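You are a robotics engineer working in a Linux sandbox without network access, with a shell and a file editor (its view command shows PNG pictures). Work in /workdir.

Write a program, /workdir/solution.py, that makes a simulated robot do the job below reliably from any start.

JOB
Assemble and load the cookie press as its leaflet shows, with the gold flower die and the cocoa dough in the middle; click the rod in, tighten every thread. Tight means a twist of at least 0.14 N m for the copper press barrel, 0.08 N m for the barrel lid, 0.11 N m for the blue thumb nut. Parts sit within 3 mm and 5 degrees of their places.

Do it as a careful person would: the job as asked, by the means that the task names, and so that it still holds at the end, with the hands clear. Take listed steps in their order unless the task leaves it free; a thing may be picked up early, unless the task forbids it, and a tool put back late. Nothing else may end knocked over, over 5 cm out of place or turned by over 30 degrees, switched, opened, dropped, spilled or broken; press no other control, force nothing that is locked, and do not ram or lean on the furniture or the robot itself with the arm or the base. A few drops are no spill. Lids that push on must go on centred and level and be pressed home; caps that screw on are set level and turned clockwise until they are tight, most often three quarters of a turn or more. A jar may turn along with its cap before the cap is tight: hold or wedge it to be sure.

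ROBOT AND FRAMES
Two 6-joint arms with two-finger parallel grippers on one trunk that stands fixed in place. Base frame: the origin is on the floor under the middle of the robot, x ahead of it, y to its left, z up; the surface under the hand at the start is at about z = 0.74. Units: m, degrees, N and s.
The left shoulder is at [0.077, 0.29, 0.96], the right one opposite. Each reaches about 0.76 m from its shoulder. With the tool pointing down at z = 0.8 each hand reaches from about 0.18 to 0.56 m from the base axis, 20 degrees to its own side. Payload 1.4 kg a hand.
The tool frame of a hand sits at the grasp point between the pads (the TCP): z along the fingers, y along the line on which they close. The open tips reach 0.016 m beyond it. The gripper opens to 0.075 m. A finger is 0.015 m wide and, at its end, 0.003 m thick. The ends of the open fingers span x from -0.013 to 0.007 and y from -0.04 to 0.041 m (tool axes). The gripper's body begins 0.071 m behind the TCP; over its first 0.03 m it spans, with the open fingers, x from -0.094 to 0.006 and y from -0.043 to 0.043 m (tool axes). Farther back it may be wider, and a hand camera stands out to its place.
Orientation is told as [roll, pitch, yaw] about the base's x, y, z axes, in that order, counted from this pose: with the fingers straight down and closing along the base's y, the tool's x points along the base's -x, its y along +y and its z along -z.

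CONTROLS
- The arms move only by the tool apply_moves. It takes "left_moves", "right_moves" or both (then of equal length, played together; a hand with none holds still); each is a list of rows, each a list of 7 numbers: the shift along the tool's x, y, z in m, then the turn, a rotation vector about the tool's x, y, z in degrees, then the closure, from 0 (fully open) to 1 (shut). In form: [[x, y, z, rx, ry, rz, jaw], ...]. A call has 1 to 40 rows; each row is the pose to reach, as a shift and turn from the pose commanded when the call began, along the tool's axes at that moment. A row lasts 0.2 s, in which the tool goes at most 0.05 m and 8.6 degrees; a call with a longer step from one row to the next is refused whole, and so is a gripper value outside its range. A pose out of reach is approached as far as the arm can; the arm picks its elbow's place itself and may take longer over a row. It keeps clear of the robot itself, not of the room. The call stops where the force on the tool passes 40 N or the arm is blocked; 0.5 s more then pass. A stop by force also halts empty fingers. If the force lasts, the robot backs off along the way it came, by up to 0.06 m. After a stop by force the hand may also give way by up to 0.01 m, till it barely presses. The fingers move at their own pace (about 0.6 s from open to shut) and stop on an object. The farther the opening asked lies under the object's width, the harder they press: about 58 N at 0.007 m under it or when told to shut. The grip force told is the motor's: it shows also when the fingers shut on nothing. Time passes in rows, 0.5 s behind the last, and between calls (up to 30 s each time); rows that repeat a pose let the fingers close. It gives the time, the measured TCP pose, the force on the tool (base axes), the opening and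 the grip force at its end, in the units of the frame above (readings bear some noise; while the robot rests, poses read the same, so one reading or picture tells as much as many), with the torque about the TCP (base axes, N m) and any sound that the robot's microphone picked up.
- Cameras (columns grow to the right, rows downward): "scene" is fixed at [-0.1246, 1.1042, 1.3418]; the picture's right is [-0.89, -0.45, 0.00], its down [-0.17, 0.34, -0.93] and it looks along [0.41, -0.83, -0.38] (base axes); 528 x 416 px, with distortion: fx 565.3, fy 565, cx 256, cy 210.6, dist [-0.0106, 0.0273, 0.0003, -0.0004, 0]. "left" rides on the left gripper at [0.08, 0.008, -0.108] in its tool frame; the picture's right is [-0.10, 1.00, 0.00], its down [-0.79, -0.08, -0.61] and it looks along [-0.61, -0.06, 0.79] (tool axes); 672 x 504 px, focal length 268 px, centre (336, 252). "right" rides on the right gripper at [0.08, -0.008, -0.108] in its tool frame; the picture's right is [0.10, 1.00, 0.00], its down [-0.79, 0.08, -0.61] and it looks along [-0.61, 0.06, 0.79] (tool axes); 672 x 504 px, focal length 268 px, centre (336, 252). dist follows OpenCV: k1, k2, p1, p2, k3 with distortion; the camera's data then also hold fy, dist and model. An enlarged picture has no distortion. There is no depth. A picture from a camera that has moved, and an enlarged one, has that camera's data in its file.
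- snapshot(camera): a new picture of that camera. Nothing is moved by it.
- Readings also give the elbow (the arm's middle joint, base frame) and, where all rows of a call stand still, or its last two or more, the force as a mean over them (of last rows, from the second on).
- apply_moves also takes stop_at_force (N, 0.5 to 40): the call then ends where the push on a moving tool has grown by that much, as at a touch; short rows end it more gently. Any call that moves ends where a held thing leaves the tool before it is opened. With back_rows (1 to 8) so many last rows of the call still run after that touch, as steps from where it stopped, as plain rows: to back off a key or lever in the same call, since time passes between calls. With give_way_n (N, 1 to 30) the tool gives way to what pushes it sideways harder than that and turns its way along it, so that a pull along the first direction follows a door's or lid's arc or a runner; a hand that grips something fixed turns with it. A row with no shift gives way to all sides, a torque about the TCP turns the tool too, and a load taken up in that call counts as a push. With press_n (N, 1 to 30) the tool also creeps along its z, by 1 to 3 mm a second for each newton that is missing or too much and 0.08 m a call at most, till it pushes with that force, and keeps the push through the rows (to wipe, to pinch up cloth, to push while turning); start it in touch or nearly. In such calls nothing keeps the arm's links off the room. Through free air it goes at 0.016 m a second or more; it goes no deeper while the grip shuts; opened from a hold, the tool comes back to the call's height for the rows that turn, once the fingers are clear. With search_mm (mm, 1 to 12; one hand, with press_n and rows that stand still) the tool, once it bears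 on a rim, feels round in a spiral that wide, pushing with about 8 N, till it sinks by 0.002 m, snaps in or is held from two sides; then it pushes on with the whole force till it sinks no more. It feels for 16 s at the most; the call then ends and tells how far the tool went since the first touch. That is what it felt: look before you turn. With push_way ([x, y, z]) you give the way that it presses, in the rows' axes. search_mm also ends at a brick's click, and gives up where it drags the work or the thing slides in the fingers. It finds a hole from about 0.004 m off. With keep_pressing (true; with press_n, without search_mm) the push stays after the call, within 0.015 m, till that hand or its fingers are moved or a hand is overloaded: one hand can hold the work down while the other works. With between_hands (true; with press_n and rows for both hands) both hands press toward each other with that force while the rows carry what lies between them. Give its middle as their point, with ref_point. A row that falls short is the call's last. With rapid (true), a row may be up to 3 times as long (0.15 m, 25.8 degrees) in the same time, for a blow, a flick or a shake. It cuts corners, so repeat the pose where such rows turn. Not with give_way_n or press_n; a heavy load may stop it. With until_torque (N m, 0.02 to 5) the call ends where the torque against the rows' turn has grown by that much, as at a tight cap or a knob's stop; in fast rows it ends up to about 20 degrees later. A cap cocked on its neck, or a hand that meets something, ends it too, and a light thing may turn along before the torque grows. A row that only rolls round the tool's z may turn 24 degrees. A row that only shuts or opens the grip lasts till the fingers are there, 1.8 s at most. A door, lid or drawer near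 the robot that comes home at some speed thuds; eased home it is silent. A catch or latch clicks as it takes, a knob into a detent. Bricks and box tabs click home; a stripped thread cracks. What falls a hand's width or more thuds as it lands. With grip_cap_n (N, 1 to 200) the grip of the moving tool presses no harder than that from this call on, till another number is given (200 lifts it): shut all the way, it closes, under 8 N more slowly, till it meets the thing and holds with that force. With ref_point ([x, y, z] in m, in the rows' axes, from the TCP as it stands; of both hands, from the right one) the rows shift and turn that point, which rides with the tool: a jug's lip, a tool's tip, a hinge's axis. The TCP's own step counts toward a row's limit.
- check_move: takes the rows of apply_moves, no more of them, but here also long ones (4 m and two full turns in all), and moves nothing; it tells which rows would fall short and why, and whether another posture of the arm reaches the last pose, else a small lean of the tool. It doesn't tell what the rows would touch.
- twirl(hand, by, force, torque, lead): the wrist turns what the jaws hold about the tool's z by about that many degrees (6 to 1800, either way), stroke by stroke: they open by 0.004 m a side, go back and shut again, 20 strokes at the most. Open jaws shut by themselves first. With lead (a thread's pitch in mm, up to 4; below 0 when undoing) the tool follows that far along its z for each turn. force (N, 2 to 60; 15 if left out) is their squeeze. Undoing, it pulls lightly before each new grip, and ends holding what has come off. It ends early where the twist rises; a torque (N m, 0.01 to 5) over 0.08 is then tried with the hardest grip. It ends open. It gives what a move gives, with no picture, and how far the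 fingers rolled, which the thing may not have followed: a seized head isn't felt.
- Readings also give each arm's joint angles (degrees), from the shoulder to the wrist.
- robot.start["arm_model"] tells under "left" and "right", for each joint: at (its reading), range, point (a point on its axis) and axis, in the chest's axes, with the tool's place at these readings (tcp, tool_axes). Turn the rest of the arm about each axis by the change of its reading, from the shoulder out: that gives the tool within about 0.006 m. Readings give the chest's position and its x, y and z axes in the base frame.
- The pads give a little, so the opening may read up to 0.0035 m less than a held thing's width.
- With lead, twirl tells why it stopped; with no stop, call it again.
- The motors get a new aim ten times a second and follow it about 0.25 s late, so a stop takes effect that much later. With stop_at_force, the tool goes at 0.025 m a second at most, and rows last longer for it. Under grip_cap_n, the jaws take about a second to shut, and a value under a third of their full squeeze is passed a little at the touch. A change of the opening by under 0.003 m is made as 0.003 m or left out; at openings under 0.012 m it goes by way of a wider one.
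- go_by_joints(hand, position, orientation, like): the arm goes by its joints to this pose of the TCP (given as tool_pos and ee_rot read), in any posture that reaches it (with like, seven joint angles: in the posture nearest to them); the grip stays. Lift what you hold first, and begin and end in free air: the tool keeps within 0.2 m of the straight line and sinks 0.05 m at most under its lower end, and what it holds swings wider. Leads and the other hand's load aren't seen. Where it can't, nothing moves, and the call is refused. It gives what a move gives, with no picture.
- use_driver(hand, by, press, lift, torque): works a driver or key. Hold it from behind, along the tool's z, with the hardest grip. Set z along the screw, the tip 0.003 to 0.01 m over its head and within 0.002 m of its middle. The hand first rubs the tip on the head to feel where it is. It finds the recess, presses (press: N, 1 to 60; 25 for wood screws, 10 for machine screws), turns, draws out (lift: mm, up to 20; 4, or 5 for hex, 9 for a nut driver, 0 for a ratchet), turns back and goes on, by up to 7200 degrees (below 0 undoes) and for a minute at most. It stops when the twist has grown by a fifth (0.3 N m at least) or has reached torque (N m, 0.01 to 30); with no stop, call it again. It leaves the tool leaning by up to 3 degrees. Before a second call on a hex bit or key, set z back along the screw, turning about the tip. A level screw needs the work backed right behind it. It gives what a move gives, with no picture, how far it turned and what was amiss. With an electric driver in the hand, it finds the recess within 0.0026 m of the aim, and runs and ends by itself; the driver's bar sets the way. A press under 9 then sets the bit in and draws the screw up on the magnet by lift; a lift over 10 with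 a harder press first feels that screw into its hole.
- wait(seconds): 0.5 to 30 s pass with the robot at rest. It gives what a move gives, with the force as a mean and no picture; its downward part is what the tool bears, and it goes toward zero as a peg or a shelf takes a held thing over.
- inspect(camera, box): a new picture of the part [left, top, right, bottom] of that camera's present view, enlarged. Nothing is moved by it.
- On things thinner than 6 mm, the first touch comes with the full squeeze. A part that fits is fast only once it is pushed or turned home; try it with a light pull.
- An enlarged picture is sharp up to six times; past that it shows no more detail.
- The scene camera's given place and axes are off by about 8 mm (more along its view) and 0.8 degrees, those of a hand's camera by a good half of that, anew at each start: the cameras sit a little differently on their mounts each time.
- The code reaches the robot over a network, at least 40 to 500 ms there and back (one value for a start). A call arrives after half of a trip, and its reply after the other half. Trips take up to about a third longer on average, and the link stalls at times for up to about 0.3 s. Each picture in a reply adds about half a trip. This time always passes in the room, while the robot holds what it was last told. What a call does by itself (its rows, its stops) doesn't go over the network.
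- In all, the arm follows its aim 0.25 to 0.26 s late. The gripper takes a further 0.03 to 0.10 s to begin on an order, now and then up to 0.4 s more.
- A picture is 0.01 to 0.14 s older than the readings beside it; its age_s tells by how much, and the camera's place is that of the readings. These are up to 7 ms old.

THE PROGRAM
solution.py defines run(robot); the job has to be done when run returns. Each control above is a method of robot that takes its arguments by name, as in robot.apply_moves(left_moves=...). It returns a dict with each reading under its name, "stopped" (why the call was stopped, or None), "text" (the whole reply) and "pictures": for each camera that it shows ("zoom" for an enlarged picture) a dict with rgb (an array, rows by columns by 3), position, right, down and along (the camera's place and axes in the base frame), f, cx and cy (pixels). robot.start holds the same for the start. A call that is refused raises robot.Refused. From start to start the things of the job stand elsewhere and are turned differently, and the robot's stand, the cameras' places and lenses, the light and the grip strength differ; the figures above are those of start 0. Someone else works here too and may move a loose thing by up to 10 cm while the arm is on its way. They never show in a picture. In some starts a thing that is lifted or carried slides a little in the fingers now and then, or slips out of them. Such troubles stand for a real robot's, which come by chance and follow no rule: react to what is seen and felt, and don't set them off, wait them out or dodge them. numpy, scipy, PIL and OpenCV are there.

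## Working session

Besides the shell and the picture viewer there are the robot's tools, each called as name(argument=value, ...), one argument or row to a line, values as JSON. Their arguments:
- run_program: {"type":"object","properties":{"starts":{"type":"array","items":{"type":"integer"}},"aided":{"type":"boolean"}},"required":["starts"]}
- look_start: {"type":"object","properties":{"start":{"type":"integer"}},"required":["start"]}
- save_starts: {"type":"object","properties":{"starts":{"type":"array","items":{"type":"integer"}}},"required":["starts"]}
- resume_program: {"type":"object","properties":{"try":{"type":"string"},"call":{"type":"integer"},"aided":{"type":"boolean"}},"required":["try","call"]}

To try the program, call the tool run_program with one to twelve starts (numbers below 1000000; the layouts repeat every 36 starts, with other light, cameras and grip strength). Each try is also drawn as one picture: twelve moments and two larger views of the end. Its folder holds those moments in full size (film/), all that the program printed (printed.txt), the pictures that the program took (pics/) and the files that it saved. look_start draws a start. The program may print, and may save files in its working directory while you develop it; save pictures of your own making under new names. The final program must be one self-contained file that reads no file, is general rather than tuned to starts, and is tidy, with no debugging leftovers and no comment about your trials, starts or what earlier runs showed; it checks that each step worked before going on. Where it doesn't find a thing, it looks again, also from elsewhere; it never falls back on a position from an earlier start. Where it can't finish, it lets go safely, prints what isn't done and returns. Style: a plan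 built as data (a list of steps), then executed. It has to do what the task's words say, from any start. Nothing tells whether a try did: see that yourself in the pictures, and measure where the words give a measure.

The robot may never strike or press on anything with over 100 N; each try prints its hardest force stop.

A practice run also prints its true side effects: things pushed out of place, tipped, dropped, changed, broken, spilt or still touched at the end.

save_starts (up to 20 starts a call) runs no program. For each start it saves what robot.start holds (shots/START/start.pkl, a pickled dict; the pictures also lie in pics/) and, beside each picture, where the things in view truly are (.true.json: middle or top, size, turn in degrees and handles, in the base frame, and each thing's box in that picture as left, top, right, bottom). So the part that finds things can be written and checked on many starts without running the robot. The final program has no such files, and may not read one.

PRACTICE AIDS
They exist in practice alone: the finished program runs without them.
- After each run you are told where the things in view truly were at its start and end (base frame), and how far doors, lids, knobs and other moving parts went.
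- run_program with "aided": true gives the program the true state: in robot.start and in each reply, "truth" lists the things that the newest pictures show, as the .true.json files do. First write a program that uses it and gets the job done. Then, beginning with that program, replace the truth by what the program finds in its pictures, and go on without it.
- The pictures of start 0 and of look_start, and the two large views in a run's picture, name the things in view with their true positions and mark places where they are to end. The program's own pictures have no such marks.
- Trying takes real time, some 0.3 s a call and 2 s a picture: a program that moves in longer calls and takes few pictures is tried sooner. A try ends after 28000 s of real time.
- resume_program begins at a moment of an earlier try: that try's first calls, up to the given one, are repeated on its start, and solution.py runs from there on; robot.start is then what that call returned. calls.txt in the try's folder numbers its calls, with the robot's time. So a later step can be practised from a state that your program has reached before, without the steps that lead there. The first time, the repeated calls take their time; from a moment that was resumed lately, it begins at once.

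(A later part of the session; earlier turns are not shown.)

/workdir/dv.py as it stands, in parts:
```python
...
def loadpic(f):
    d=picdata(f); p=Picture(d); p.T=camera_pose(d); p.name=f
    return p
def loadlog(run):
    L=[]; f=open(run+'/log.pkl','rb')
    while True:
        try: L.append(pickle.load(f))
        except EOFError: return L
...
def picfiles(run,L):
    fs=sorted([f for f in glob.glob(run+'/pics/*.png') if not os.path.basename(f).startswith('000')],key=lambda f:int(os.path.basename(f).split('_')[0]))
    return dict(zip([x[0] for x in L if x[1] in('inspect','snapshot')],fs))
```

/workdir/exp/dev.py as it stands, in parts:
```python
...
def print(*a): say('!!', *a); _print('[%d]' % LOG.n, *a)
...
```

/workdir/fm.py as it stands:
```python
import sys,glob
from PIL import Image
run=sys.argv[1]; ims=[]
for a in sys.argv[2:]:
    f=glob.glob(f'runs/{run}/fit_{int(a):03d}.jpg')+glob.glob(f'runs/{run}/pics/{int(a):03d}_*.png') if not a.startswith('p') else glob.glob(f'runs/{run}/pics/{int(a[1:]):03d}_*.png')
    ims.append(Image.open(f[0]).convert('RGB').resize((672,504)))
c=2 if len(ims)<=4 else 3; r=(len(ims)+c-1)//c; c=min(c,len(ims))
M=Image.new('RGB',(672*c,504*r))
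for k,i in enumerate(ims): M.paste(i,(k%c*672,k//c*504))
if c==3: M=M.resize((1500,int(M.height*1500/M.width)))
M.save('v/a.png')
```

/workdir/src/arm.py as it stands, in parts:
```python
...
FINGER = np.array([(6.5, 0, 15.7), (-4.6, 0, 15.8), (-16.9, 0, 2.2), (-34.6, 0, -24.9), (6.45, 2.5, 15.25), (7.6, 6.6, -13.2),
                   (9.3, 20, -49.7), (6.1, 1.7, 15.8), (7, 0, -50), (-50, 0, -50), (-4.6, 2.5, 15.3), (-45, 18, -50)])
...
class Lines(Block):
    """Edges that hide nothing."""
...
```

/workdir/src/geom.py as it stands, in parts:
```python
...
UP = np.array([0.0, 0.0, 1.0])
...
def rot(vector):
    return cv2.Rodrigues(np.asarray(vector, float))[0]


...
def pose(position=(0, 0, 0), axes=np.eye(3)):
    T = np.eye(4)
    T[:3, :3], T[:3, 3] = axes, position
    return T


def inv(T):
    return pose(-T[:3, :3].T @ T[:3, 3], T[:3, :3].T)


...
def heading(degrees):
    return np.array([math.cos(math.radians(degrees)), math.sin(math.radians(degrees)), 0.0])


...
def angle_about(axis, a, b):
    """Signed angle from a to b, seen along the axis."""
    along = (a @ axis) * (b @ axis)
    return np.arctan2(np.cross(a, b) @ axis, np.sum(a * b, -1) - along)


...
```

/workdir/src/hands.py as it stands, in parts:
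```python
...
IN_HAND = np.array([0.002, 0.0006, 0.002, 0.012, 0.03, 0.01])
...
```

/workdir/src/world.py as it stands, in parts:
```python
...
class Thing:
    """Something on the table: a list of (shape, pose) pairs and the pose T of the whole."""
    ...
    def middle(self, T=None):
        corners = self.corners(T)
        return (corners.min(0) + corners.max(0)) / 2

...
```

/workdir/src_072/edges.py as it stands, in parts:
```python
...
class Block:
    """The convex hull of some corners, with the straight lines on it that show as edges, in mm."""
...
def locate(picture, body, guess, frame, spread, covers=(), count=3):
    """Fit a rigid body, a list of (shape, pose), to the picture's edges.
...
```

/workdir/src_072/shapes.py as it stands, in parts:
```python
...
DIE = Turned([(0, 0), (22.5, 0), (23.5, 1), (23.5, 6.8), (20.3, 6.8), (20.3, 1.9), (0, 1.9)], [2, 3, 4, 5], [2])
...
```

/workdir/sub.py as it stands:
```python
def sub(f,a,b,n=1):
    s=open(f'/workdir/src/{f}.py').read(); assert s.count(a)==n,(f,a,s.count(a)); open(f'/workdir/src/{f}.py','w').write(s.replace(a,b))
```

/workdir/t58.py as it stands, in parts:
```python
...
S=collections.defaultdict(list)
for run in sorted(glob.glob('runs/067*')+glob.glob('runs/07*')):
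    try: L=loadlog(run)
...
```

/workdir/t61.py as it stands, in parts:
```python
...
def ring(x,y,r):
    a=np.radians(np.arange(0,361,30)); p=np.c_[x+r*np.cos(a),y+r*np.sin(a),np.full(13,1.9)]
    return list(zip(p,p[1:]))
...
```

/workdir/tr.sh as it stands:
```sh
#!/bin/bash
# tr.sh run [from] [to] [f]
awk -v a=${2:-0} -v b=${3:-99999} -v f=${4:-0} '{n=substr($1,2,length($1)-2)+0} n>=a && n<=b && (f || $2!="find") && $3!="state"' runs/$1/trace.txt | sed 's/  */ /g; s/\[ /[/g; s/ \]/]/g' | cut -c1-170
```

```bash
cd /workdir && ./tr.sh 073_start25 665 825 | grep -v "take\|read_sq"; ./tr.sh 073_start24 640 700 | grep "nut\|lower\|caught"; ./tr.sh 073_start26 750 815 | grep "nut\|lower\|caught"
```

```text
[666] lower from 219.2 to 196.7 reached 197.9 off [1.37 -0.44] tilt 0.2 F [0.5 0.8 0.6]
[670] in_place handle True [0.84 0.46 189.16] tilt 0.8
[670] == step 15 insert nut
[685] sight nut shift [1.42 -0.96 -0.86] at [-1.26 1.95 219.73]
[688] sight nut shift [0.7 -0.61 0.13] at [0. 0.6 216.08]
[691] lower from 217.4 to 206.9 reached 216.0 off [2.23 -0.16] tilt 0.3 F [1.1 0. 1.8]
[694] caught False
[702] sight nut shift [1.27 -2.04 -0.63] at [1.14 0.99 218.84]
[706] sight nut shift [0.03 -0.01 -0.07] at [1.28 -0.18 216.59]
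[711] lower from 217.2 to 206.7 reached 216.2 off [1.2 0.68] tilt 0.2 F [3. -0.5 2.2]
[714] caught False
[722] sight nut shift [1.92 -0.83 -0.63] at [-2.47 1.32 220.32]
[726] sight nut shift [-0.4 -0.39 -0.23] at [-0.42 0.82 215.39]
[729] sight nut shift [0.25 0.49 0.26] at [-1.12 -0.74 217.5]
[734] lower from 217.4 to 206.9 reached 215.8 off [1.79 0.34] tilt 0.6 F [-0.1 -0.1 1.8]
[737] caught False
[745] sight nut shift [1.45 -1.77 -1.12] at [1.18 1.9 218.83]
[747] sight nut shift [0.26 -0.78 0.05] at [3.2 0.8 216.79]
[752] sight nut shift [0.12 0.08 0.36] at [3.31 -0.25 216.67]
[757] lower from 217.2 to 206.7 reached 215.9 off [1.54 1.33] tilt 0.2 F [2.5 -1.2 2.8]
[760] caught False
[768] sight nut shift [1.69 -1.16 -1.21] at [-0.85 2.64 220.3]
[770] sight nut shift [0.82 -1.74 -0.59] at [0.88 2.36 217.7]
[773] sight nut shift [-0.11 1.11 -0.02] at [1.83 -0.06 216.51]
[780] lower from 216.2 to 205.7 reached 213.7 off [5.25 -0.29] tilt 2.0 F [-0.9 0.2 1.7]
[783] caught False
[790] sight nut shift [0. 0. 0.] at [1.43 -0.29 220.7]
[792] sight nut shift [0. 0. 0.] at [0.97 -0.67 215.83]
[797] lower from 218.0 to 207.5 reached 213.9 off [0.85 0.33] tilt 0.4 F [-1.4 -0.4 0.7]
[800] caught False
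[808] sight nut shift [0. 0. 0.] at [-1.63 1.19 218.12]
[813] sight nut shift [0. 0. 0.] at [-1.3 1.71 216.86]
[815] sight nut shift [0. 0. 0.] at [-1.93 2.01 216.66]
[821] lower from 218.2 to 207.7 reached 212.0 off [1.23 0.13] tilt 0.2 F [0.2 0. -0.3]
[825] in_place nut True [-2.12 -0.25 211.34] tilt 0.8
[825] == step 16 screw nut
[645] sight nut shift [1.21 -0.07 -0.96] at [-0.99 -0.86 218.89]
[649] sight nut shift [0.51 -1.02 -0.07] at [0.18 1.23 215.82]
[651] sight nut shift [-0.16 -0.01 0.08] at [0.58 -0.08 215.69]
[656] lower from 217.3 to 206.8 reached 215.7 off [2.45 1.23] tilt 1.1 F [-2.6 1.3 1.3]
[659] caught False
[667] sight nut shift [0.65 1.1 -0.42] at [0.34 -1.55 218.96]
[669] sight nut shift [0.38 -0.18 -0.25] at [1.15 -0.8 216.67]
[674] lower from 217.5 to 207.0 reached 216.1 off [0.49 -0.75] tilt 0.1 F [-0.6 0. 1.1]
[677] caught False
[685] sight nut shift [0.69 0.99 -0.17] at [-1.3 -1.51 220.45]
[689] sight nut shift [-0.06 0.15 -0.23] at [-1.17 -0.32 216.17]
[694] lower from 217.8 to 207.3 reached 212.1 off [-0.05 -0.5] tilt 0.7 F [-1.4 0.2 0.3]
[698] in_place nut True [-0.95 0.59 211.16] tilt 1.1
[698] == step 16 screw nut
[755] sight nut shift [1.25 -0.83 -0.38] at [-3.29 2.25 218.3]
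[760] sight nut shift [0.94 -0.77 -1.24] at [-0.18 1.81 216.86]
[764] sight nut shift [1.18 0.2 -1.33] at [0.03 0.46 218.2]
[770] lower from 215.5 to 205.0 reached 216.0 off [1.08 -0.13] tilt 1.1 F [0.3 0.1 2.4]
[773] caught False
[780] sight nut shift [2.5 -1.18 -2.52] at [-0.52 -0.11 220.44]
[783] sight nut shift [0.55 0.71 -0.39] at [2.27 -0.74 216.96]
[788] lower from 215.4 to 204.9 reached 216.1 off [1.06 -0.35] tilt 0.9 F [-0.8 -0.2 3.]
[791] caught False
[799] sight nut shift [0. 0. 0.] at [0.46 -0.67 218.49]
[801] sight nut shift [0. 0. 0.] at [0.23 -0.37 216.16]
[806] lower from 218.5 to 208.0 reached 212.3 off [1.18 0.58] tilt 0.2 F [0. 0.4 1.9]
[810] in_place nut True [-1.05 -0.27 211.24] tilt 1.7
[810] == step 16 screw nut
```

```bash
cd /workdir && for r in 067_start1 067_start6 070_start7 071_start8 071_start9 071_start10 071_start12 071_start13 071_start15 073_start24 073_start25 073_start26 073_start27 073_start29 073_start30; do echo -n "$r "; awk '/== step/{n=$5" "$6} /lower from/{c[n]++} END{for (k in c) if (k~/rod|lid|handle|nut|piston/) printf "%s:%d  ", k, c[k]}' runs/$r/trace.txt | sed 's/insert //g'; echo; done; ./tr.sh 073_start25 676 690 1; python3 fm.py 073_start25 681 682 685 688
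```

```text
067_start1 rod:1  nut:1  lid:1  handle:1  piston:1  
067_start6 rod:2  nut:1  lid:1  handle:3  piston:1  
070_start7 rod:1  nut:1  lid:1  handle:2  piston:1  
071_start8 rod:1  nut:2  lid:1  handle:2  piston:1  
071_start9 rod:1  nut:1  lid:1  handle:2  piston:2  
071_start10 rod:1  nut:1  lid:1  handle:2  piston:1  
071_start12 rod:1  nut:2  lid:1  handle:1  piston:1  
071_start13 rod:1  nut:1  lid:1  handle:2  piston:1  
071_start15 rod:1  nut:1  lid:2  handle:2  piston:1  
073_start24 rod:1  nut:3  lid:1  handle:2  piston:1  
073_start25 rod:2  nut:7  lid:2  handle:2  piston:1  
073_start26 rod:1  nut:3  lid:2  handle:2  piston:3  
073_start27 rod:1  nut:1  lid:1  handle:3  piston:1  
073_start29 rod:1  nut:2  lid:1  handle:1  piston:1  
073_start30 rod:1  nut:1  lid:1  handle:2  piston:1  
[678] find nut sup 0.85 seen 92 shift [0.03 -0.1 0.51] turn [0.66 -0.72 0.03]
[678] take nut left cost 3.1 lean 10 w 25.2 f 22.5 grip err [-0.02 0.02 -0.21] [-0.6 0.8 -0.11]
[680] find nut sup 0.86 seen 92 shift [0.09 -0.01 -0.12] turn [0.14 -0.49 0.01]
[681] find foot sup 0.83 seen 653 shift [1.32 1.06 1.79] turn [-0.2 -0.2 -0.]
[682] find rod sup 0.69 seen 38 shift [0.56 0.3 -0.02] turn [0.42 -0.18 -4.31]
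[685] find nut sup 0.86 seen 91 shift [0.06 0.01 -0.07] turn [0.14 0.09 0.]
[685] find press sup 0.83 seen 158 shift [1.43 -1.14 -0.87] turn [-0.05 -0.01 -0.07]
[685] sight nut shift [1.42 -0.96 -0.86] at [-1.26 1.95 219.73]
[688] find nut sup 0.87 seen 90 shift [-0.03 -0. 0.01] turn [0.12 0.43 -0.]
[688] find press sup 0.85 seen 165 shift [0.7 -0.74 0.12] turn [-0.03 -0. -0.04]
[688] sight nut shift [0.7 -0.61 0.13] at [0. 0.6 216.08]
```

View /workdir/v/a.png

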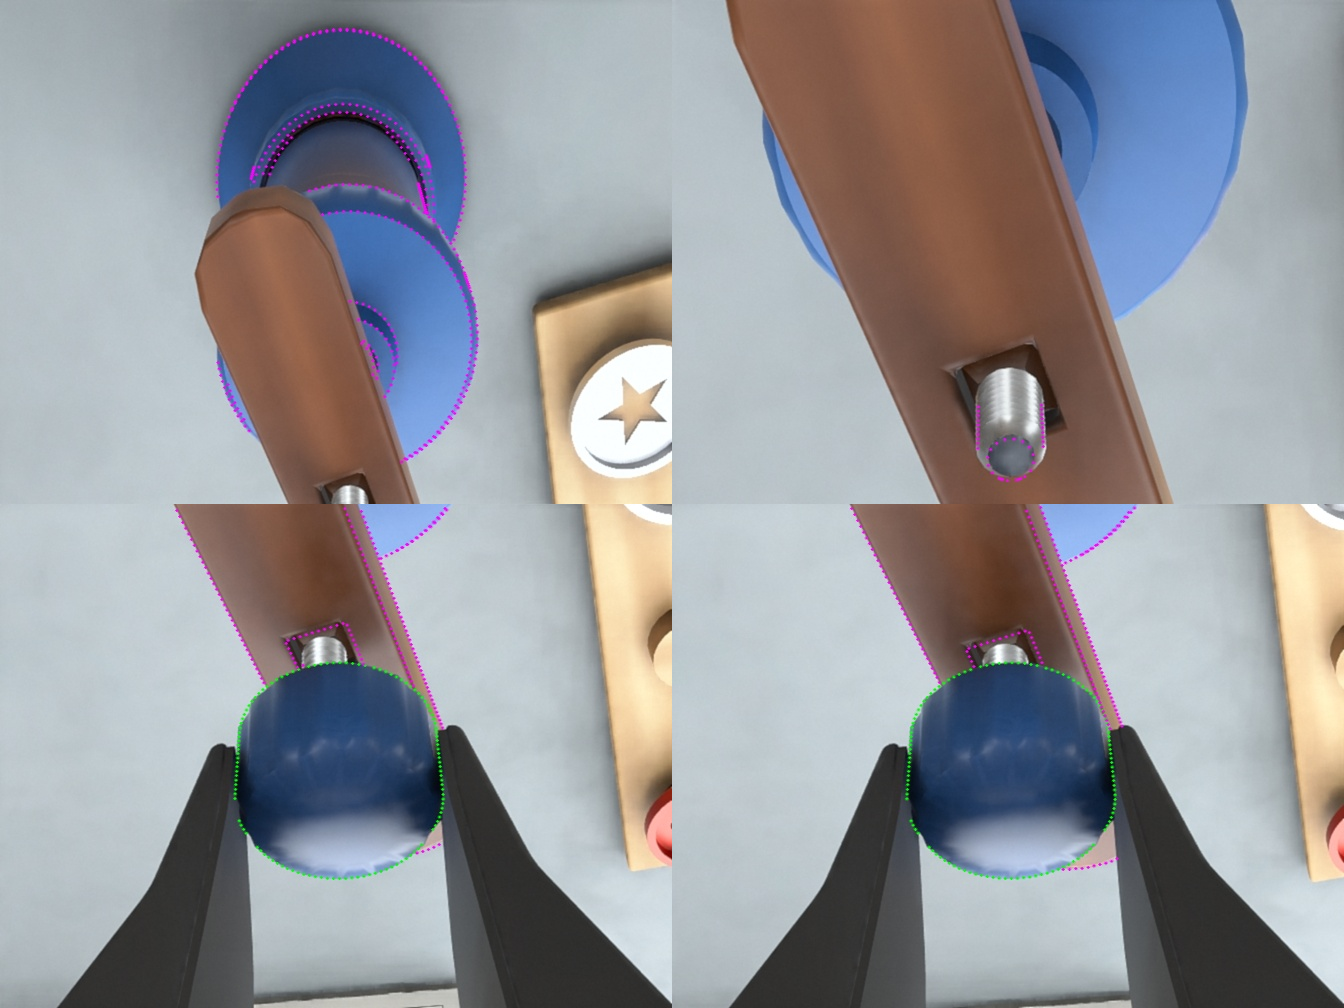

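```bash
cd /workdir && for r in 071_start8 071_start9 071_start10 071_start13 073_start24 073_start25 073_start26 073_start27 073_start29 073_start30; do echo "$r "; awk '/== step/{n=$6} n=="handle" && /lower from 2|sight|read_sq|take |in_place/' runs/$r/trace.txt | sed 's/  */ /g; s/\[ /[/g; s/ \]/]/g' | cut -c1-120 | awk '/sight/{s=$0;next} /lower/{if(s)print s; s=""} {print}' | grep -v read_sq; done
```

```text
071_start8 
[590] take handle left cost 4.9 lean 20 w 19.2 f 31.0 grip err [2.75 0.12 0.07] [0.48 -0.26 0.18]
[604] lower from 218.4 to 195.9 reached 214.6 off [0.71 0.74] tilt 0.4 F [-0.4 -0.2 1.5]
[627] lower from 218.3 to 195.8 reached 195.6 off [1.49 -0.59] tilt 0.3 F [0.1 1. 1.3]
[631] in_place handle True [1.24 -0.59 190.63] tilt 1.2
071_start9 
[613] take handle right cost 8.9 lean 20 w 19.2 f 29.1 grip err [-1.7 -0.13 -1.31] [-0.49 0.1 -0.04]
[632] take handle left cost 3.4 lean 10 w 19.2 f 29.2 grip err [0.23 0.14 -0.55] [0. -0.24 -0.01]
[658] lower from 217.7 to 195.2 reached 194.9 off [0.51 0.5] tilt 0.2 F [-1. 0.4 -0.5]
[662] in_place handle True [1.12 -0.06 189.58] tilt 0.8
071_start10 
[553] take handle right cost 9.2 lean 20 w 19.2 f 26.9 grip err [-0.4 -0.25 -1.98] [-0.15 -0.58 -0.1]
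[577] take handle left cost 3.1 lean 10 w 19.2 f 26.2 grip err [0.84 -0.03 -0.36] [0.24 -0.27 -0.01]
[600] lower from 218.7 to 196.2 reached 194.1 off [0.59 -0.03] tilt 0.1 F [-0.8 -0.1 -0.3]
[604] in_place handle True [0.73 0.61 190.36] tilt 1.1
071_start13 
[536] take handle right cost 8.3 lean 10 w 19.2 f 28.0 grip err [0.57 -0.15 -0.41] [0.77 1.53 -0.05]
[557] take handle left cost 2.7 lean 0 w 19.2 f 27.2 grip err [-0.18 0.21 0.16] [0.17 0.13 -0.26]
[579] lower from 218.0 to 195.5 reached 196.7 off [0.52 0.21] tilt 0.4 F [0.5 -0.3 0.3]
[583] in_place handle True [0.9 0.94 189.64] tilt 0.9
073_start24 
[580] take handle left cost 10.4 lean 34 w 19.2 f 27.2 grip err [0.2 0.06 -2.29] [0.04 -1.09 -0.26]
[600] take handle left cost 3.4 lean 10 w 19.2 f 27.3 grip err [0.42 0.16 -0.23] [0.52 -0.54 0.03]
[611] sight handle shift [-0.2 -0.36 0.6] at [1.39 -0.62 216.74]
[623] lower from 220.1 to 197.6 reached 196.4 off [-0.01 0.85] tilt 0.8 F [1. -0.5 0.3]
[627] in_place handle True [1.53 0.01 189.84] tilt 1.1
073_start25 
[621] take handle right cost 9.5 lean 27 w 19.2 f 28.6 grip err [0.17 0.02 -2.15] [-0.31 0.37 0.47]
[642] take handle left cost 3.3 lean 0 w 19.2 f 28.8 grip err [0.49 0.16 -0.42] [0.37 -0.3 0.05]
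[654] sight handle shift [-0.2 0.06 0.6] at [0.83 -0.29 216.32]
[666] lower from 219.2 to 196.7 reached 197.9 off [1.37 -0.44] tilt 0.2 F [0.5 0.8 0.6]
[670] in_place handle True [0.84 0.46 189.16] tilt 0.8
073_start26 
[686] take handle right cost 10.2 lean 34 w 19.1 f 26.8 grip err [3.75 0.06 1.67] [0.05 -0.58 -0.01]
[709] take handle left cost 3.4 lean 10 w 19.1 f 27.0 grip err [1.97 0.27 -1.4] [0.79 -0.6 0.1]
[723] sight handle shift [-0.43 -0.2 0.26] at [1.78 0.64 216.03]
[735] lower from 220.1 to 197.6 reached 198.1 off [1.32 -0.67] tilt 0.2 F [2.3 -0.3 0.1]
[739] in_place handle True [1.16 0.01 189.73] tilt 1.5
073_start27 
[654] take handle right cost 9.6 lean 27 w 19.0 f 29.2 grip err [1.5 0.08 -0.] [-0.02 0.69 -0.14]
[693] take handle left cost 3.5 lean 0 w 19.2 f 28.7 grip err [-0.16 0.11 -0.78] [0.55 -0. -0.08]
[703] sight handle shift [-0.7 -0.28 0.45] at [1.25 0.2 216.91]
[709] lower from 219.8 to 197.3 reached 212.6 off [0.36 -1.42] tilt 0.4 F [1.4 0.1 3.6]
[729] sight handle shift [-0.04 -0.15 0.12] at [1.8 -1.16 216.82]
[741] lower from 219.5 to 197.0 reached 196.2 off [-1.66 0.25] tilt 1.2 F [-1.8 0.1 0.1]
[745] in_place handle True [0.19 -1.24 189.46] tilt 0.9
073_start29 
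[596] take handle left cost 4.0 lean 10 w 19.1 f 25.3 grip err [-2.41 -0.06 0.74] [0.62 1.78 -0.09]
[607] sight handle shift [0.11 -0.03 1.1] at [0.07 1.24 215.84]
[619] lower from 221.1 to 198.6 reached 200.0 off [2.54 0.08] tilt 0.8 F [0.1 -0.7 -0.3]
[623] in_place handle True [1.12 1.41 188.57] tilt 0.9
073_start30 
[559] take handle right cost 8.4 lean 0 w 19.2 f 27.0 grip err [2.73 -0.07 -0.03] [0.29 -0.84 0.02]
[582] take handle left cost 3.4 lean 10 w 19.2 f 27.7 grip err [0.64 0.07 1.01] [0.36 0.12 -0.13]
[594] sight handle shift [0.32 0.51 0.02] at [0.31 0.38 215.63]
[606] lower from 218.9 to 196.4 reached 194.9 off [-0.11 -0.88] tilt 0.8 F [-0.5 -0.6 0.3]
[610] in_place handle True [1.84 0.41 189.16] tilt 0.7
```

```bash
cd /workdir && cp -r src src_073 && cat > e1.py <<'EOF'
from sub import sub
sub('arm', '''class Lines(Block):
    """Edges that hide nothing."""

    def hides(self, points, eye):
        return np.zeros(len(points), bool)


''', '')
sub('edges', '''def prism(plan''', '''class Lines(Block):
    """Edges that hide nothing."""

    def hides(self, points, eye):
        return np.zeros(len(points), bool)


def prism(plan''')
sub('edges', '''def likely_shifts(''', '''def best_of(fits):
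    return max(filter(None, fits), key=lambda fit: fit.merit, default=None)


def likely_shifts(''')
sub('edges', '''    return max(fits, key=lambda fit: fit.merit, default=None)''', '''    return best_of(fits)''')
sub('shapes', '''FOOT = ''', '''def ring(middle, radius):
    loop = [middle + radius * heading(angle) for angle in range(0, 361, 30)]
    return list(zip(loop, loop[1:]))


FOOT = ''')
sub('shapes', '''BARREL = ''', '''HOLES = Lines(1000 * DIE.corners, sum((ring(1.9 * UP + 10.4 * heading(a), 3.5) for a in range(0, 360, 60)), ring(1.9 * UP, 2.95)))
BARREL = ''')
sub('hands', '''            fit = max(filter(None, fits), key=lambda fit: fit.merit, default=None)
            if fit and fit.support > 0.6:''', '''            fit = best_of(fits)
            if fit and fit.support > 0.6:''')
EOF
python3 e1.py; grep -n "def heading" -A3 src/geom.py; grep -n "def spun" -A6 src/geom.py
cat > t62.py <<'EOF'
from dv import *
for run in sorted(glob.glob('runs/067*')+glob.glob('runs/07[0-3]*')):
    try: L=loadlog(run)
    except Exception as e: continue
    finds=[x[3] for x in L if x[1]=='note' and x[2]=='find' and x[3]['name']=='rod']
    ks=[k for k,d in enumerate(finds) if abs(d['spread'][1]-0.0006)<1e-9]
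    if not ks: continue
    F=picfiles(run,L); true=finds[ks[0]-1]['T']; first_=finds[ks[0]]
    turn=pose(axes=rot(UP*angle_about(UP,first_['guess'][:3,0],true[:3,0])))
    for k in ks[:3]:
        d=finds[k]; p=loadpic(F[d['n']]); back=inv(d['C']); rod=Thing('rod')
        covers=[(Block(FINGER*[1,s,1]),back@d['tool']@pose([0,s*d['width']/2,0])) for s in (-1,1)]
        out=[]
        for dz in (0,7,14,21,28,35,42):
            g=d['guess']@turn@pose(-dz/1000*UP)
            f=locate(p,rod.body,back@g,back@pose(rod.middle(g),d['tool'][:3,:3]),IN_HAND*[1,1,1,1,1,10],covers,3 if dz==0 else 2)
            out.append('%.2f/%3.0f@%3.0f'%(f.merit,f.seen*1000,-(inv(d['guess'])@d['C']@f.T)[2,3]*1000) if f else '--')
        print(run[5:].replace('start',''),d['n'],'was %.2f'%d['support'],' '.join(out))
EOF
python3 t62.py > t62.out; awk 'NR%3==1 || /_28/' t62.out
```

```text
80:def heading(degrees):
81-    return np.array([math.cos(math.radians(degrees)), math.sin(math.radians(degrees)), 0.0])
82-
83-
54:def spun(T, degrees):
55-    """The pose turned about the upright through its origin by each of the angles."""
56-    return np.array([turned(T, UP * math.radians(angle), T[:3, 3]) for angle in degrees])
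57-
58-
59-def swing(a, b):
60-    """Rotation vector that takes direction a to direction b."""
067_1 442 was 0.88 0.88/151@  0 0.65/155@  1 0.53/176@ 10 0.50/181@ 23 0.52/185@ 28 0.48/176@ 35 0.42/172@ 37
067_3 369 was 0.72 0.76/140@ -1 0.56/157@  5 0.55/162@  9 0.50/161@ 19 0.54/162@ 26 0.59/166@ 32 0.54/161@ 40
067_5 410 was 0.74 0.87/136@ -2 0.62/140@  0 0.53/156@ 14 0.56/154@ 24 0.58/158@ 30 0.60/158@ 34 0.53/156@ 38
067_6 367 was 0.70 0.79/148@ -1 0.62/149@  1 0.50/163@ 10 0.52/158@ 23 0.51/157@ 25 0.54/163@ 36 0.49/163@ 37
070_10 384 was 0.63 0.73/154@ -0 0.56/167@  4 0.48/177@ 10 0.52/170@ 22 0.52/176@ 29 0.55/175@ 34 0.52/170@ 40
070_7 347 was 0.80 0.81/133@ -0 0.58/145@  5 0.59/150@ 10 0.56/158@ 22 0.52/158@ 22 0.55/167@ 34 0.51/167@ 39
071_10 367 was 0.63 0.73/154@ -0 0.55/168@  5 0.48/178@ 10 0.52/168@ 22 0.51/175@ 30 0.54/175@ 34 0.50/167@ 41
071_11 339 was 0.87 0.90/147@ -1 0.67/147@  1 0.54/168@  9 0.56/167@ 23 0.53/164@ 24 0.53/171@ 30 0.47/170@ 36
071_12 361 was 0.77 0.79/139@ -1 0.64/142@  1 0.53/161@  9 0.53/159@ 23 0.56/163@ 30 0.57/163@ 35 0.53/161@ 38
071_13 341 was 0.72 0.82/157@ -1 0.59/157@  1 0.47/164@ 13 0.48/167@ 23 0.51/170@ 30 0.48/170@ 36 0.47/159@ 42
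071_15 334 was 0.91 0.91/170@ -0 0.69/170@  1 0.49/184@  9 0.45/183@ 24 0.49/188@ 29 0.51/174@ 33 0.47/167@ 38
071_8 415 was 0.74 0.80/153@ -1 0.63/155@  0 0.53/168@  9 0.54/163@ 23 0.56/169@ 31 0.55/168@ 35 0.49/168@ 37
071_9 416 was 0.88 0.87/177@ -0 0.68/181@  1 0.51/194@ 10 0.53/189@ 23 0.50/190@ 24 0.47/187@ 31 0.41/174@ 38
072_11 345 was 0.86 0.88/148@ -0 0.64/149@  1 0.53/163@ 10 0.57/166@ 23 0.54/164@ 24 0.54/170@ 32 0.45/167@ 38
072_16 353 was 0.95 0.94/148@ -1 0.66/152@  2 0.51/169@  9 0.50/170@ 22 0.54/178@ 28 0.50/182@ 31 0.42/171@ 37
072_17 390 was 0.70 0.84/148@ -1 0.65/150@  1 0.53/167@  9 0.59/160@ 24 0.59/162@ 26 0.62/164@ 31 0.52/161@ 36
072_18 478 was 0.72 0.74/141@ -0 0.65/146@  1 0.54/167@ 10 0.54/164@ 22 0.53/171@ 29 0.57/170@ 36 0.51/173@ 37
072_19 419 was 0.77 0.79/142@ -0 0.59/162@  7 0.56/160@ 10 0.54/166@ 22 0.55/174@ 30 0.56/173@ 34 0.50/171@ 37
072_21 436 was 0.77 0.76/150@ -1 0.60/165@  4 0.59/181@  9 0.52/179@ 18 0.50/193@ 29 0.48/195@ 30 0.43/186@ 37
073_24 378 was 0.75 0.88/144@ -1 0.83/138@ -1 0.55/155@ 14 0.54/162@ 22 0.54/159@ 28 0.55/164@ 33 0.50/162@ 38
073_25 388 was 0.65 0.77/157@  0 0.64/157@  2 0.54/166@ 10 0.50/163@ 19 0.58/169@ 27 0.56/170@ 34 0.48/164@ 40
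073_26 469 was 0.74 0.76/140@ -0 0.65/146@  2 0.61/163@ 10 0.53/166@ 23 0.52/172@ 28 0.53/174@ 34 0.45/173@ 36
073_27 423 was 0.67 0.91/113@ -0 0.83/112@ -0 0.50/121@  6 0.56/140@ 22 0.54/141@ 28 0.51/135@ 37 0.51/138@ 44
073_28 377 was 0.61 0.61/160@  5 0.70/163@  9 0.75/162@ 16 0.87/170@ 27 0.93/170@ 27 0.85/168@ 28 0.69/161@ 38
073_28 379 was 0.71 0.65/140@  1 0.69/160@ 11 0.75/156@ 13 0.73/156@ 18 0.75/174@ 25 0.68/176@ 32 0.60/169@ 39
073_28 385 was 0.75 0.65/148@  5 0.69/151@  6 0.62/166@ 15 0.61/175@ 18 0.60/203@ 26 0.56/200@ 35 0.54/194@ 38
073_29 403 was 0.72 0.88/169@ -1 0.74/170@  0 0.56/175@ 11 0.52/179@ 19 0.52/178@ 25 0.51/178@ 32 0.41/169@ 37
073_30 365 was 0.74 0.92/121@ -1 0.83/118@ -1 0.60/138@  9 0.59/148@ 24 0.58/139@ 27 0.55/149@ 35 0.54/144@ 40
```

```bash
cd /workdir && wc -l src/*.py && cat src/hands.py
```

```text
   290 src/arm.py
   281 src/edges.py
   164 src/eyes.py
   168 src/geom.py
   210 src/hands.py
   462 src/job.py
    94 src/parts.py
   192 src/planner.py
    38 src/shapes.py
   101 src/sight.py
   214 src/world.py
  2214 total


ON_TABLE = np.array([0.004, 0.004, 0.002, 0.004, 0.004, 0.004])
NEARBY = np.array([0.0015, 0.0015, 0.0015, 0.004, 0.004, 0.004])
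UNDER_HAND = np.array([0.0015, 0.0015, 0.0006, 0.001, 0.001, 0.001])
PERCHED = np.array([0.002, 0.002, 0.003, 0.03, 0.03, 0.004])
LEANING = np.array([0.0015, 0.0015, 0.001, 0.015, 0.015, 0.3])
IN_HAND = np.array([0.002, 0.0006, 0.002, 0.012, 0.03, 0.01])
SLIPPED = np.array([0.008, 0.002, 0.008, 0.03, 0.15, 0.03])
PAD = np.array([0, 0, 0.012])


def upright(T, position):
    return pose(position, rot(swing(T[:3, 2], UP)) @ T[:3, :3])


def tilt(T):
    return math.degrees(math.acos(min(T[2, 2], 1)))


class Hands:
    """Looking closely, taking, carrying, setting down and turning."""

    def __init__(self, world):
        self.world = world

    def close_up(self, arm, thing, margin):
        corners = thing.corners(self.world.pose_of(thing))
        return arm.picture(corners + margin * unit(corners - corners.mean(0)))

    def spot(self, arm, thing, spread=ON_TABLE, least=0.4):
        """Measure where a thing stands. A lying barrel is also tried end for end."""
        guesses, fits = [thing.T], []
        if thing.name == "handle" or tilt(thing.T) > 45:
            spread = np.r_[spread[:5], 12 * spread[5]]
        if tilt(thing.T) > 45:
            guesses.append(turned(thing.T, math.pi * UP, thing.middle()))
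        for wider in (1, 2.5):
            picture = self.close_up(arm, thing, 2.5 * wider * spread[0])
            fits += [self.world.find(picture, thing, spread * [wider, wider, 1, 1, 1, 1], guess=guess) for guess in guesses]
            fit = best_of(fits)
            if fit and fit.support > 0.6:
                break
        if fit is None or fit.support < least:
            raise Lost(thing, "where it was")
        if thing.name == "foot":
            # From afar a picture tells the distance less well than the table's height does.
            sight = fit.T[:3, 3] - picture.T[:3, 3]
            fit.T[:3, 3] += (TABLE - fit.T[2, 3]) * sight / sight[2] / (1 + 0.12 / (sight @ sight))
        self.world.move(thing, fit.T)

    def holds(self, arm):
        return abs(arm.width + 0.0015 - PARTS[arm.held.name].width) < 0.006

    def feel(self, arm, margin=0.008):
        """Measure how the held part lies in the fingers; gives the picture. Only that tells whether a brittle one is still there."""
        thing = arm.held
        if not self.holds(arm):
            raise Lost(thing, "in the fingers")
        picture = self.close_up(arm, thing, margin)
        fit = self.world.find(picture, thing, IN_HAND, arm.tool[:3, :3])
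        if fit is None or fit.support < 0.5:
            fits = [fit, self.world.find(picture, thing, SLIPPED, arm.tool[:3, :3], count=8)]
            fit = max(filter(None, fits), key=lambda fit: fit.merit, default=None)
        if fit and fit.support > 0.25 and np.linalg.norm(thing.middle(fit.T) - thing.middle()) < 0.016:
            thing.grip = inv(arm.tool) @ fit.T
        elif PARTS[thing.name].force is None:
            raise Lost(thing, "in the fingers")
        return picture

    def sight(self, arm):
        """Measure the held part and the press under it in one picture. Gives how far the press is from where it was thought."""
        world, foot = self.world, self.world.pressed[0]
        fit = world.find(self.feel(arm, 0.018), world.press(), UNDER_HAND, count=2)
        if fit is None or fit.support < 0.55 or fit.seen < 0.04:
            return np.zeros(3)
        shift = apply(fit.T @ inv(foot.T), arm.held.T[:3, 3]) - arm.held.T[:3, 3]
        world.move(foot, shifted(foot.T, shift))
        return shift

    def approach(self, arm, goal, rise, opening=None):
        """Go to a pose that much above the goal, with the other hand out of the way."""
        if not self.world.other(arm).anchored:
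            self.world.park(self.world.other(arm))
        if opening:
            arm.open_on_the_way(opening)
        self.world.travel(arm, shifted(goal, rise * UP))

    def rise(self, arm, height):
        """Go straight up, or as steeply as the arm's reach allows."""
        inward = unit((arm.base - arm.tool[:3, 3]) * [1, 1, 0])
        goals = np.array([shifted(arm.tool, height * (up * UP + back * inward))
                          for up, back in ((1, 0), (0.8, 0), (1, 0.15), (1, 0.3), (1, -0.3), (1, 0.6), (1, 1), (0.5, 0))])
        arm.slide(goals[np.argmax(np.minimum(arm.chain.solve(goals)[1], 0.015))], speed=0.012)

    def shut(self, arm, thing, force):
        """Close the fingers on a part; gives its pose in the hand."""
        part = PARTS[thing.name]
        if force:
            arm.set_jaw(0, force)
        else:
            arm.pinch(part.width)
        if abs(arm.width + 0.0015 - part.width) > 0.004:
            arm.set_jaw(opening_for(thing))
            raise Lost(thing, "between the fingers")
        grip = inv(arm.tool) @ thing.T
        return shifted(grip, [0, -apply(grip, apply(inv(grip), PAD) * UP)[1], 0])

    def take(self, thing, move):
        """Take a part and lift it clear."""
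        arm, part = move.arm, PARTS[thing.name]
        self.approach(arm, move.start @ move.grasp, part.rise, opening_for(thing))
        planned = inv(thing.T) @ move.start
        for spread in (ON_TABLE, NEARBY):
            before = thing.T
            try:
                self.spot(arm, thing, np.maximum(spread, PERCHED) if self.world.on_press(thing.middle()) else spread)
            except Lost:
                if spread is ON_TABLE:
                    raise
            if gap(before, thing.T)[1] > 25:
                raise Trouble(f"the {thing.name} lies the other way round")
            arm.slide(thing.T @ planned @ move.grasp, within=0.0009, point=PAD)
        thing.T = thing.T @ planned
        thing.grip, arm.held = self.shut(arm, thing, part.force), thing
        self.rise(arm, part.rise)
        self.feel(arm)

    def bring(self, arm, T, within=None):
        """Take the held part straight to a pose."""
        arm.slide(T @ inv(arm.held.grip), within, arm.held.grip[:3, 3])

    def lower(self, arm, start, end, step):
        """Take the held part down in steps, until it bears on something. Joints that hardly have to move are left alone."""
        thing, forces = arm.held, [arm.force[2]]
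        offset = arm.q - arm.line(start @ inv(thing.grip))[-1]
        for share in np.linspace(0, 1, int((start[2, 3] - end[2, 3]) / step + 0.5) + 1)[1:]:
            goal = between(start, end, share)
            q = arm.line(goal @ inv(thing.grip))[-1] + offset
            arm.follow([np.where(np.abs(q - arm.q) > SLACK, q, arm.q)], 0.003, learn=False)
            arm.expect_free()
            height = self.world.pose_of(thing)[2, 3]
            lag, felt = height - goal[2, 3], arm.force[2] - np.median(forces)
            if lag > 0.007 or height < start[2, 3] - 0.002 and (lag > 0.004 or lag + felt / 1000 > 0.0045):
                break
            forces.append(arm.force[2])
        arm.relax()

    def let_go(self, arm, opening):
        thing = arm.held
        self.world.pose_of(thing)
        arm.set_jaw(opening)
        arm.held = thing.grip = None

    def set_down(self, arm, T):
        """Put the held part on the table."""
        thing, part = arm.held, PARTS[arm.held.name]
        self.approach(arm, T @ inv(thing.grip), part.rise)
        if part.force:
            self.feel(arm)
        self.bring(arm, shifted(T, 0.006 * UP), 0.002)
        self.lower(arm, shifted(T, 0.006 * UP), shifted(T, -0.009 * UP), 0.003)
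        self.let_go(arm, part.opening)
        thing.T = pose([*thing.T[:2, 3], T[2, 3]], T[:3, :3])
        self.rise(arm, part.rise)
        self.spot(arm, thing)

    def turn_to(self, arm, thing, yaw):
        """Swing the open hand round a part on the press to a yaw, and shut it there. Gives the part's pose in the hand."""
        grasp, point = THREADS[thing.name].grasp, thing.T[:3, 3]
        outward = azimuth(point - arm.base)
        now = outward + wrap(rpy(arm.tool[:3, :3])[2] - outward, 360)
        if abs(now - yaw) > 5:
            path = spun(pose(point), np.linspace(now, yaw, int(abs(now - yaw) / 3) + 2)[1:]) @ grasp
            arm.follow(arm.chain.solve(path)[0], 0.06, steady=True, rapid=True)
            arm.expect_free()
        self.spot(arm, thing, NEARBY, 0.3)
        thing.T = spun(pose(thing.T[:3, 3]), [yaw])[0]
        arm.slide(thing.T @ grasp, within=0.0012, point=PAD)
        return self.shut(arm, thing, THREADS[thing.name].force)

    def twist(self, arm, thing, grip, angles, push, limit):
        """Turn a part clockwise to each of the angles, pushing the harder the more it resists.

        Gives the twist if that passed the limit or the press began to shift, else None."""
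        start, pitch = thing.T, THREADS[thing.name].pitch

        def path(a, b):
            angles = np.linspace(a, b, int(abs(b - a) / 3) + 2)[1:]
            parts = [shifted(T, -pitch * angle / 360 * UP) for T, angle in zip(spun(start, -angles), angles)]
            return arm.chain.solve(np.array(parts) @ inv(grip))[0]

        gone, twist, ended = 0.0, 0.0, False
        if push:
            arm.follow(path(0, 0), 0.02, steady=True, push=push)
        for angle in angles:
            push = min(push * (1.15 if twist > 0.6 * limit else 1), 26)
            arm.follow(path(gone, angle), 0.03 if push else 0.05, steady=True, push=push, rapid=not push)
            arm.expect_free()
            gone, twist, now = angle, arm.torque[2], arm.tool @ grip
            if twist > limit:
                twist = (twist + arm.rest().torque[2]) / 2
            ended = twist > limit or np.linalg.norm((now - start)[:2, 3]) > 0.005 or tilt(now) > 3
            if ended:
                break
        gone -= wrap(math.degrees(angle_about(UP, start[:3, 0], now[:3, 0])) + gone, 360)
        if push or ended:
            arm.follow(path(gone, gone), 0.02, steady=True, push=push / 2)
        thing.T, thing.screwed = shifted(start, -pitch * gone / 360 * UP), thing.screwed + gone
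        return twist if ended else None
```

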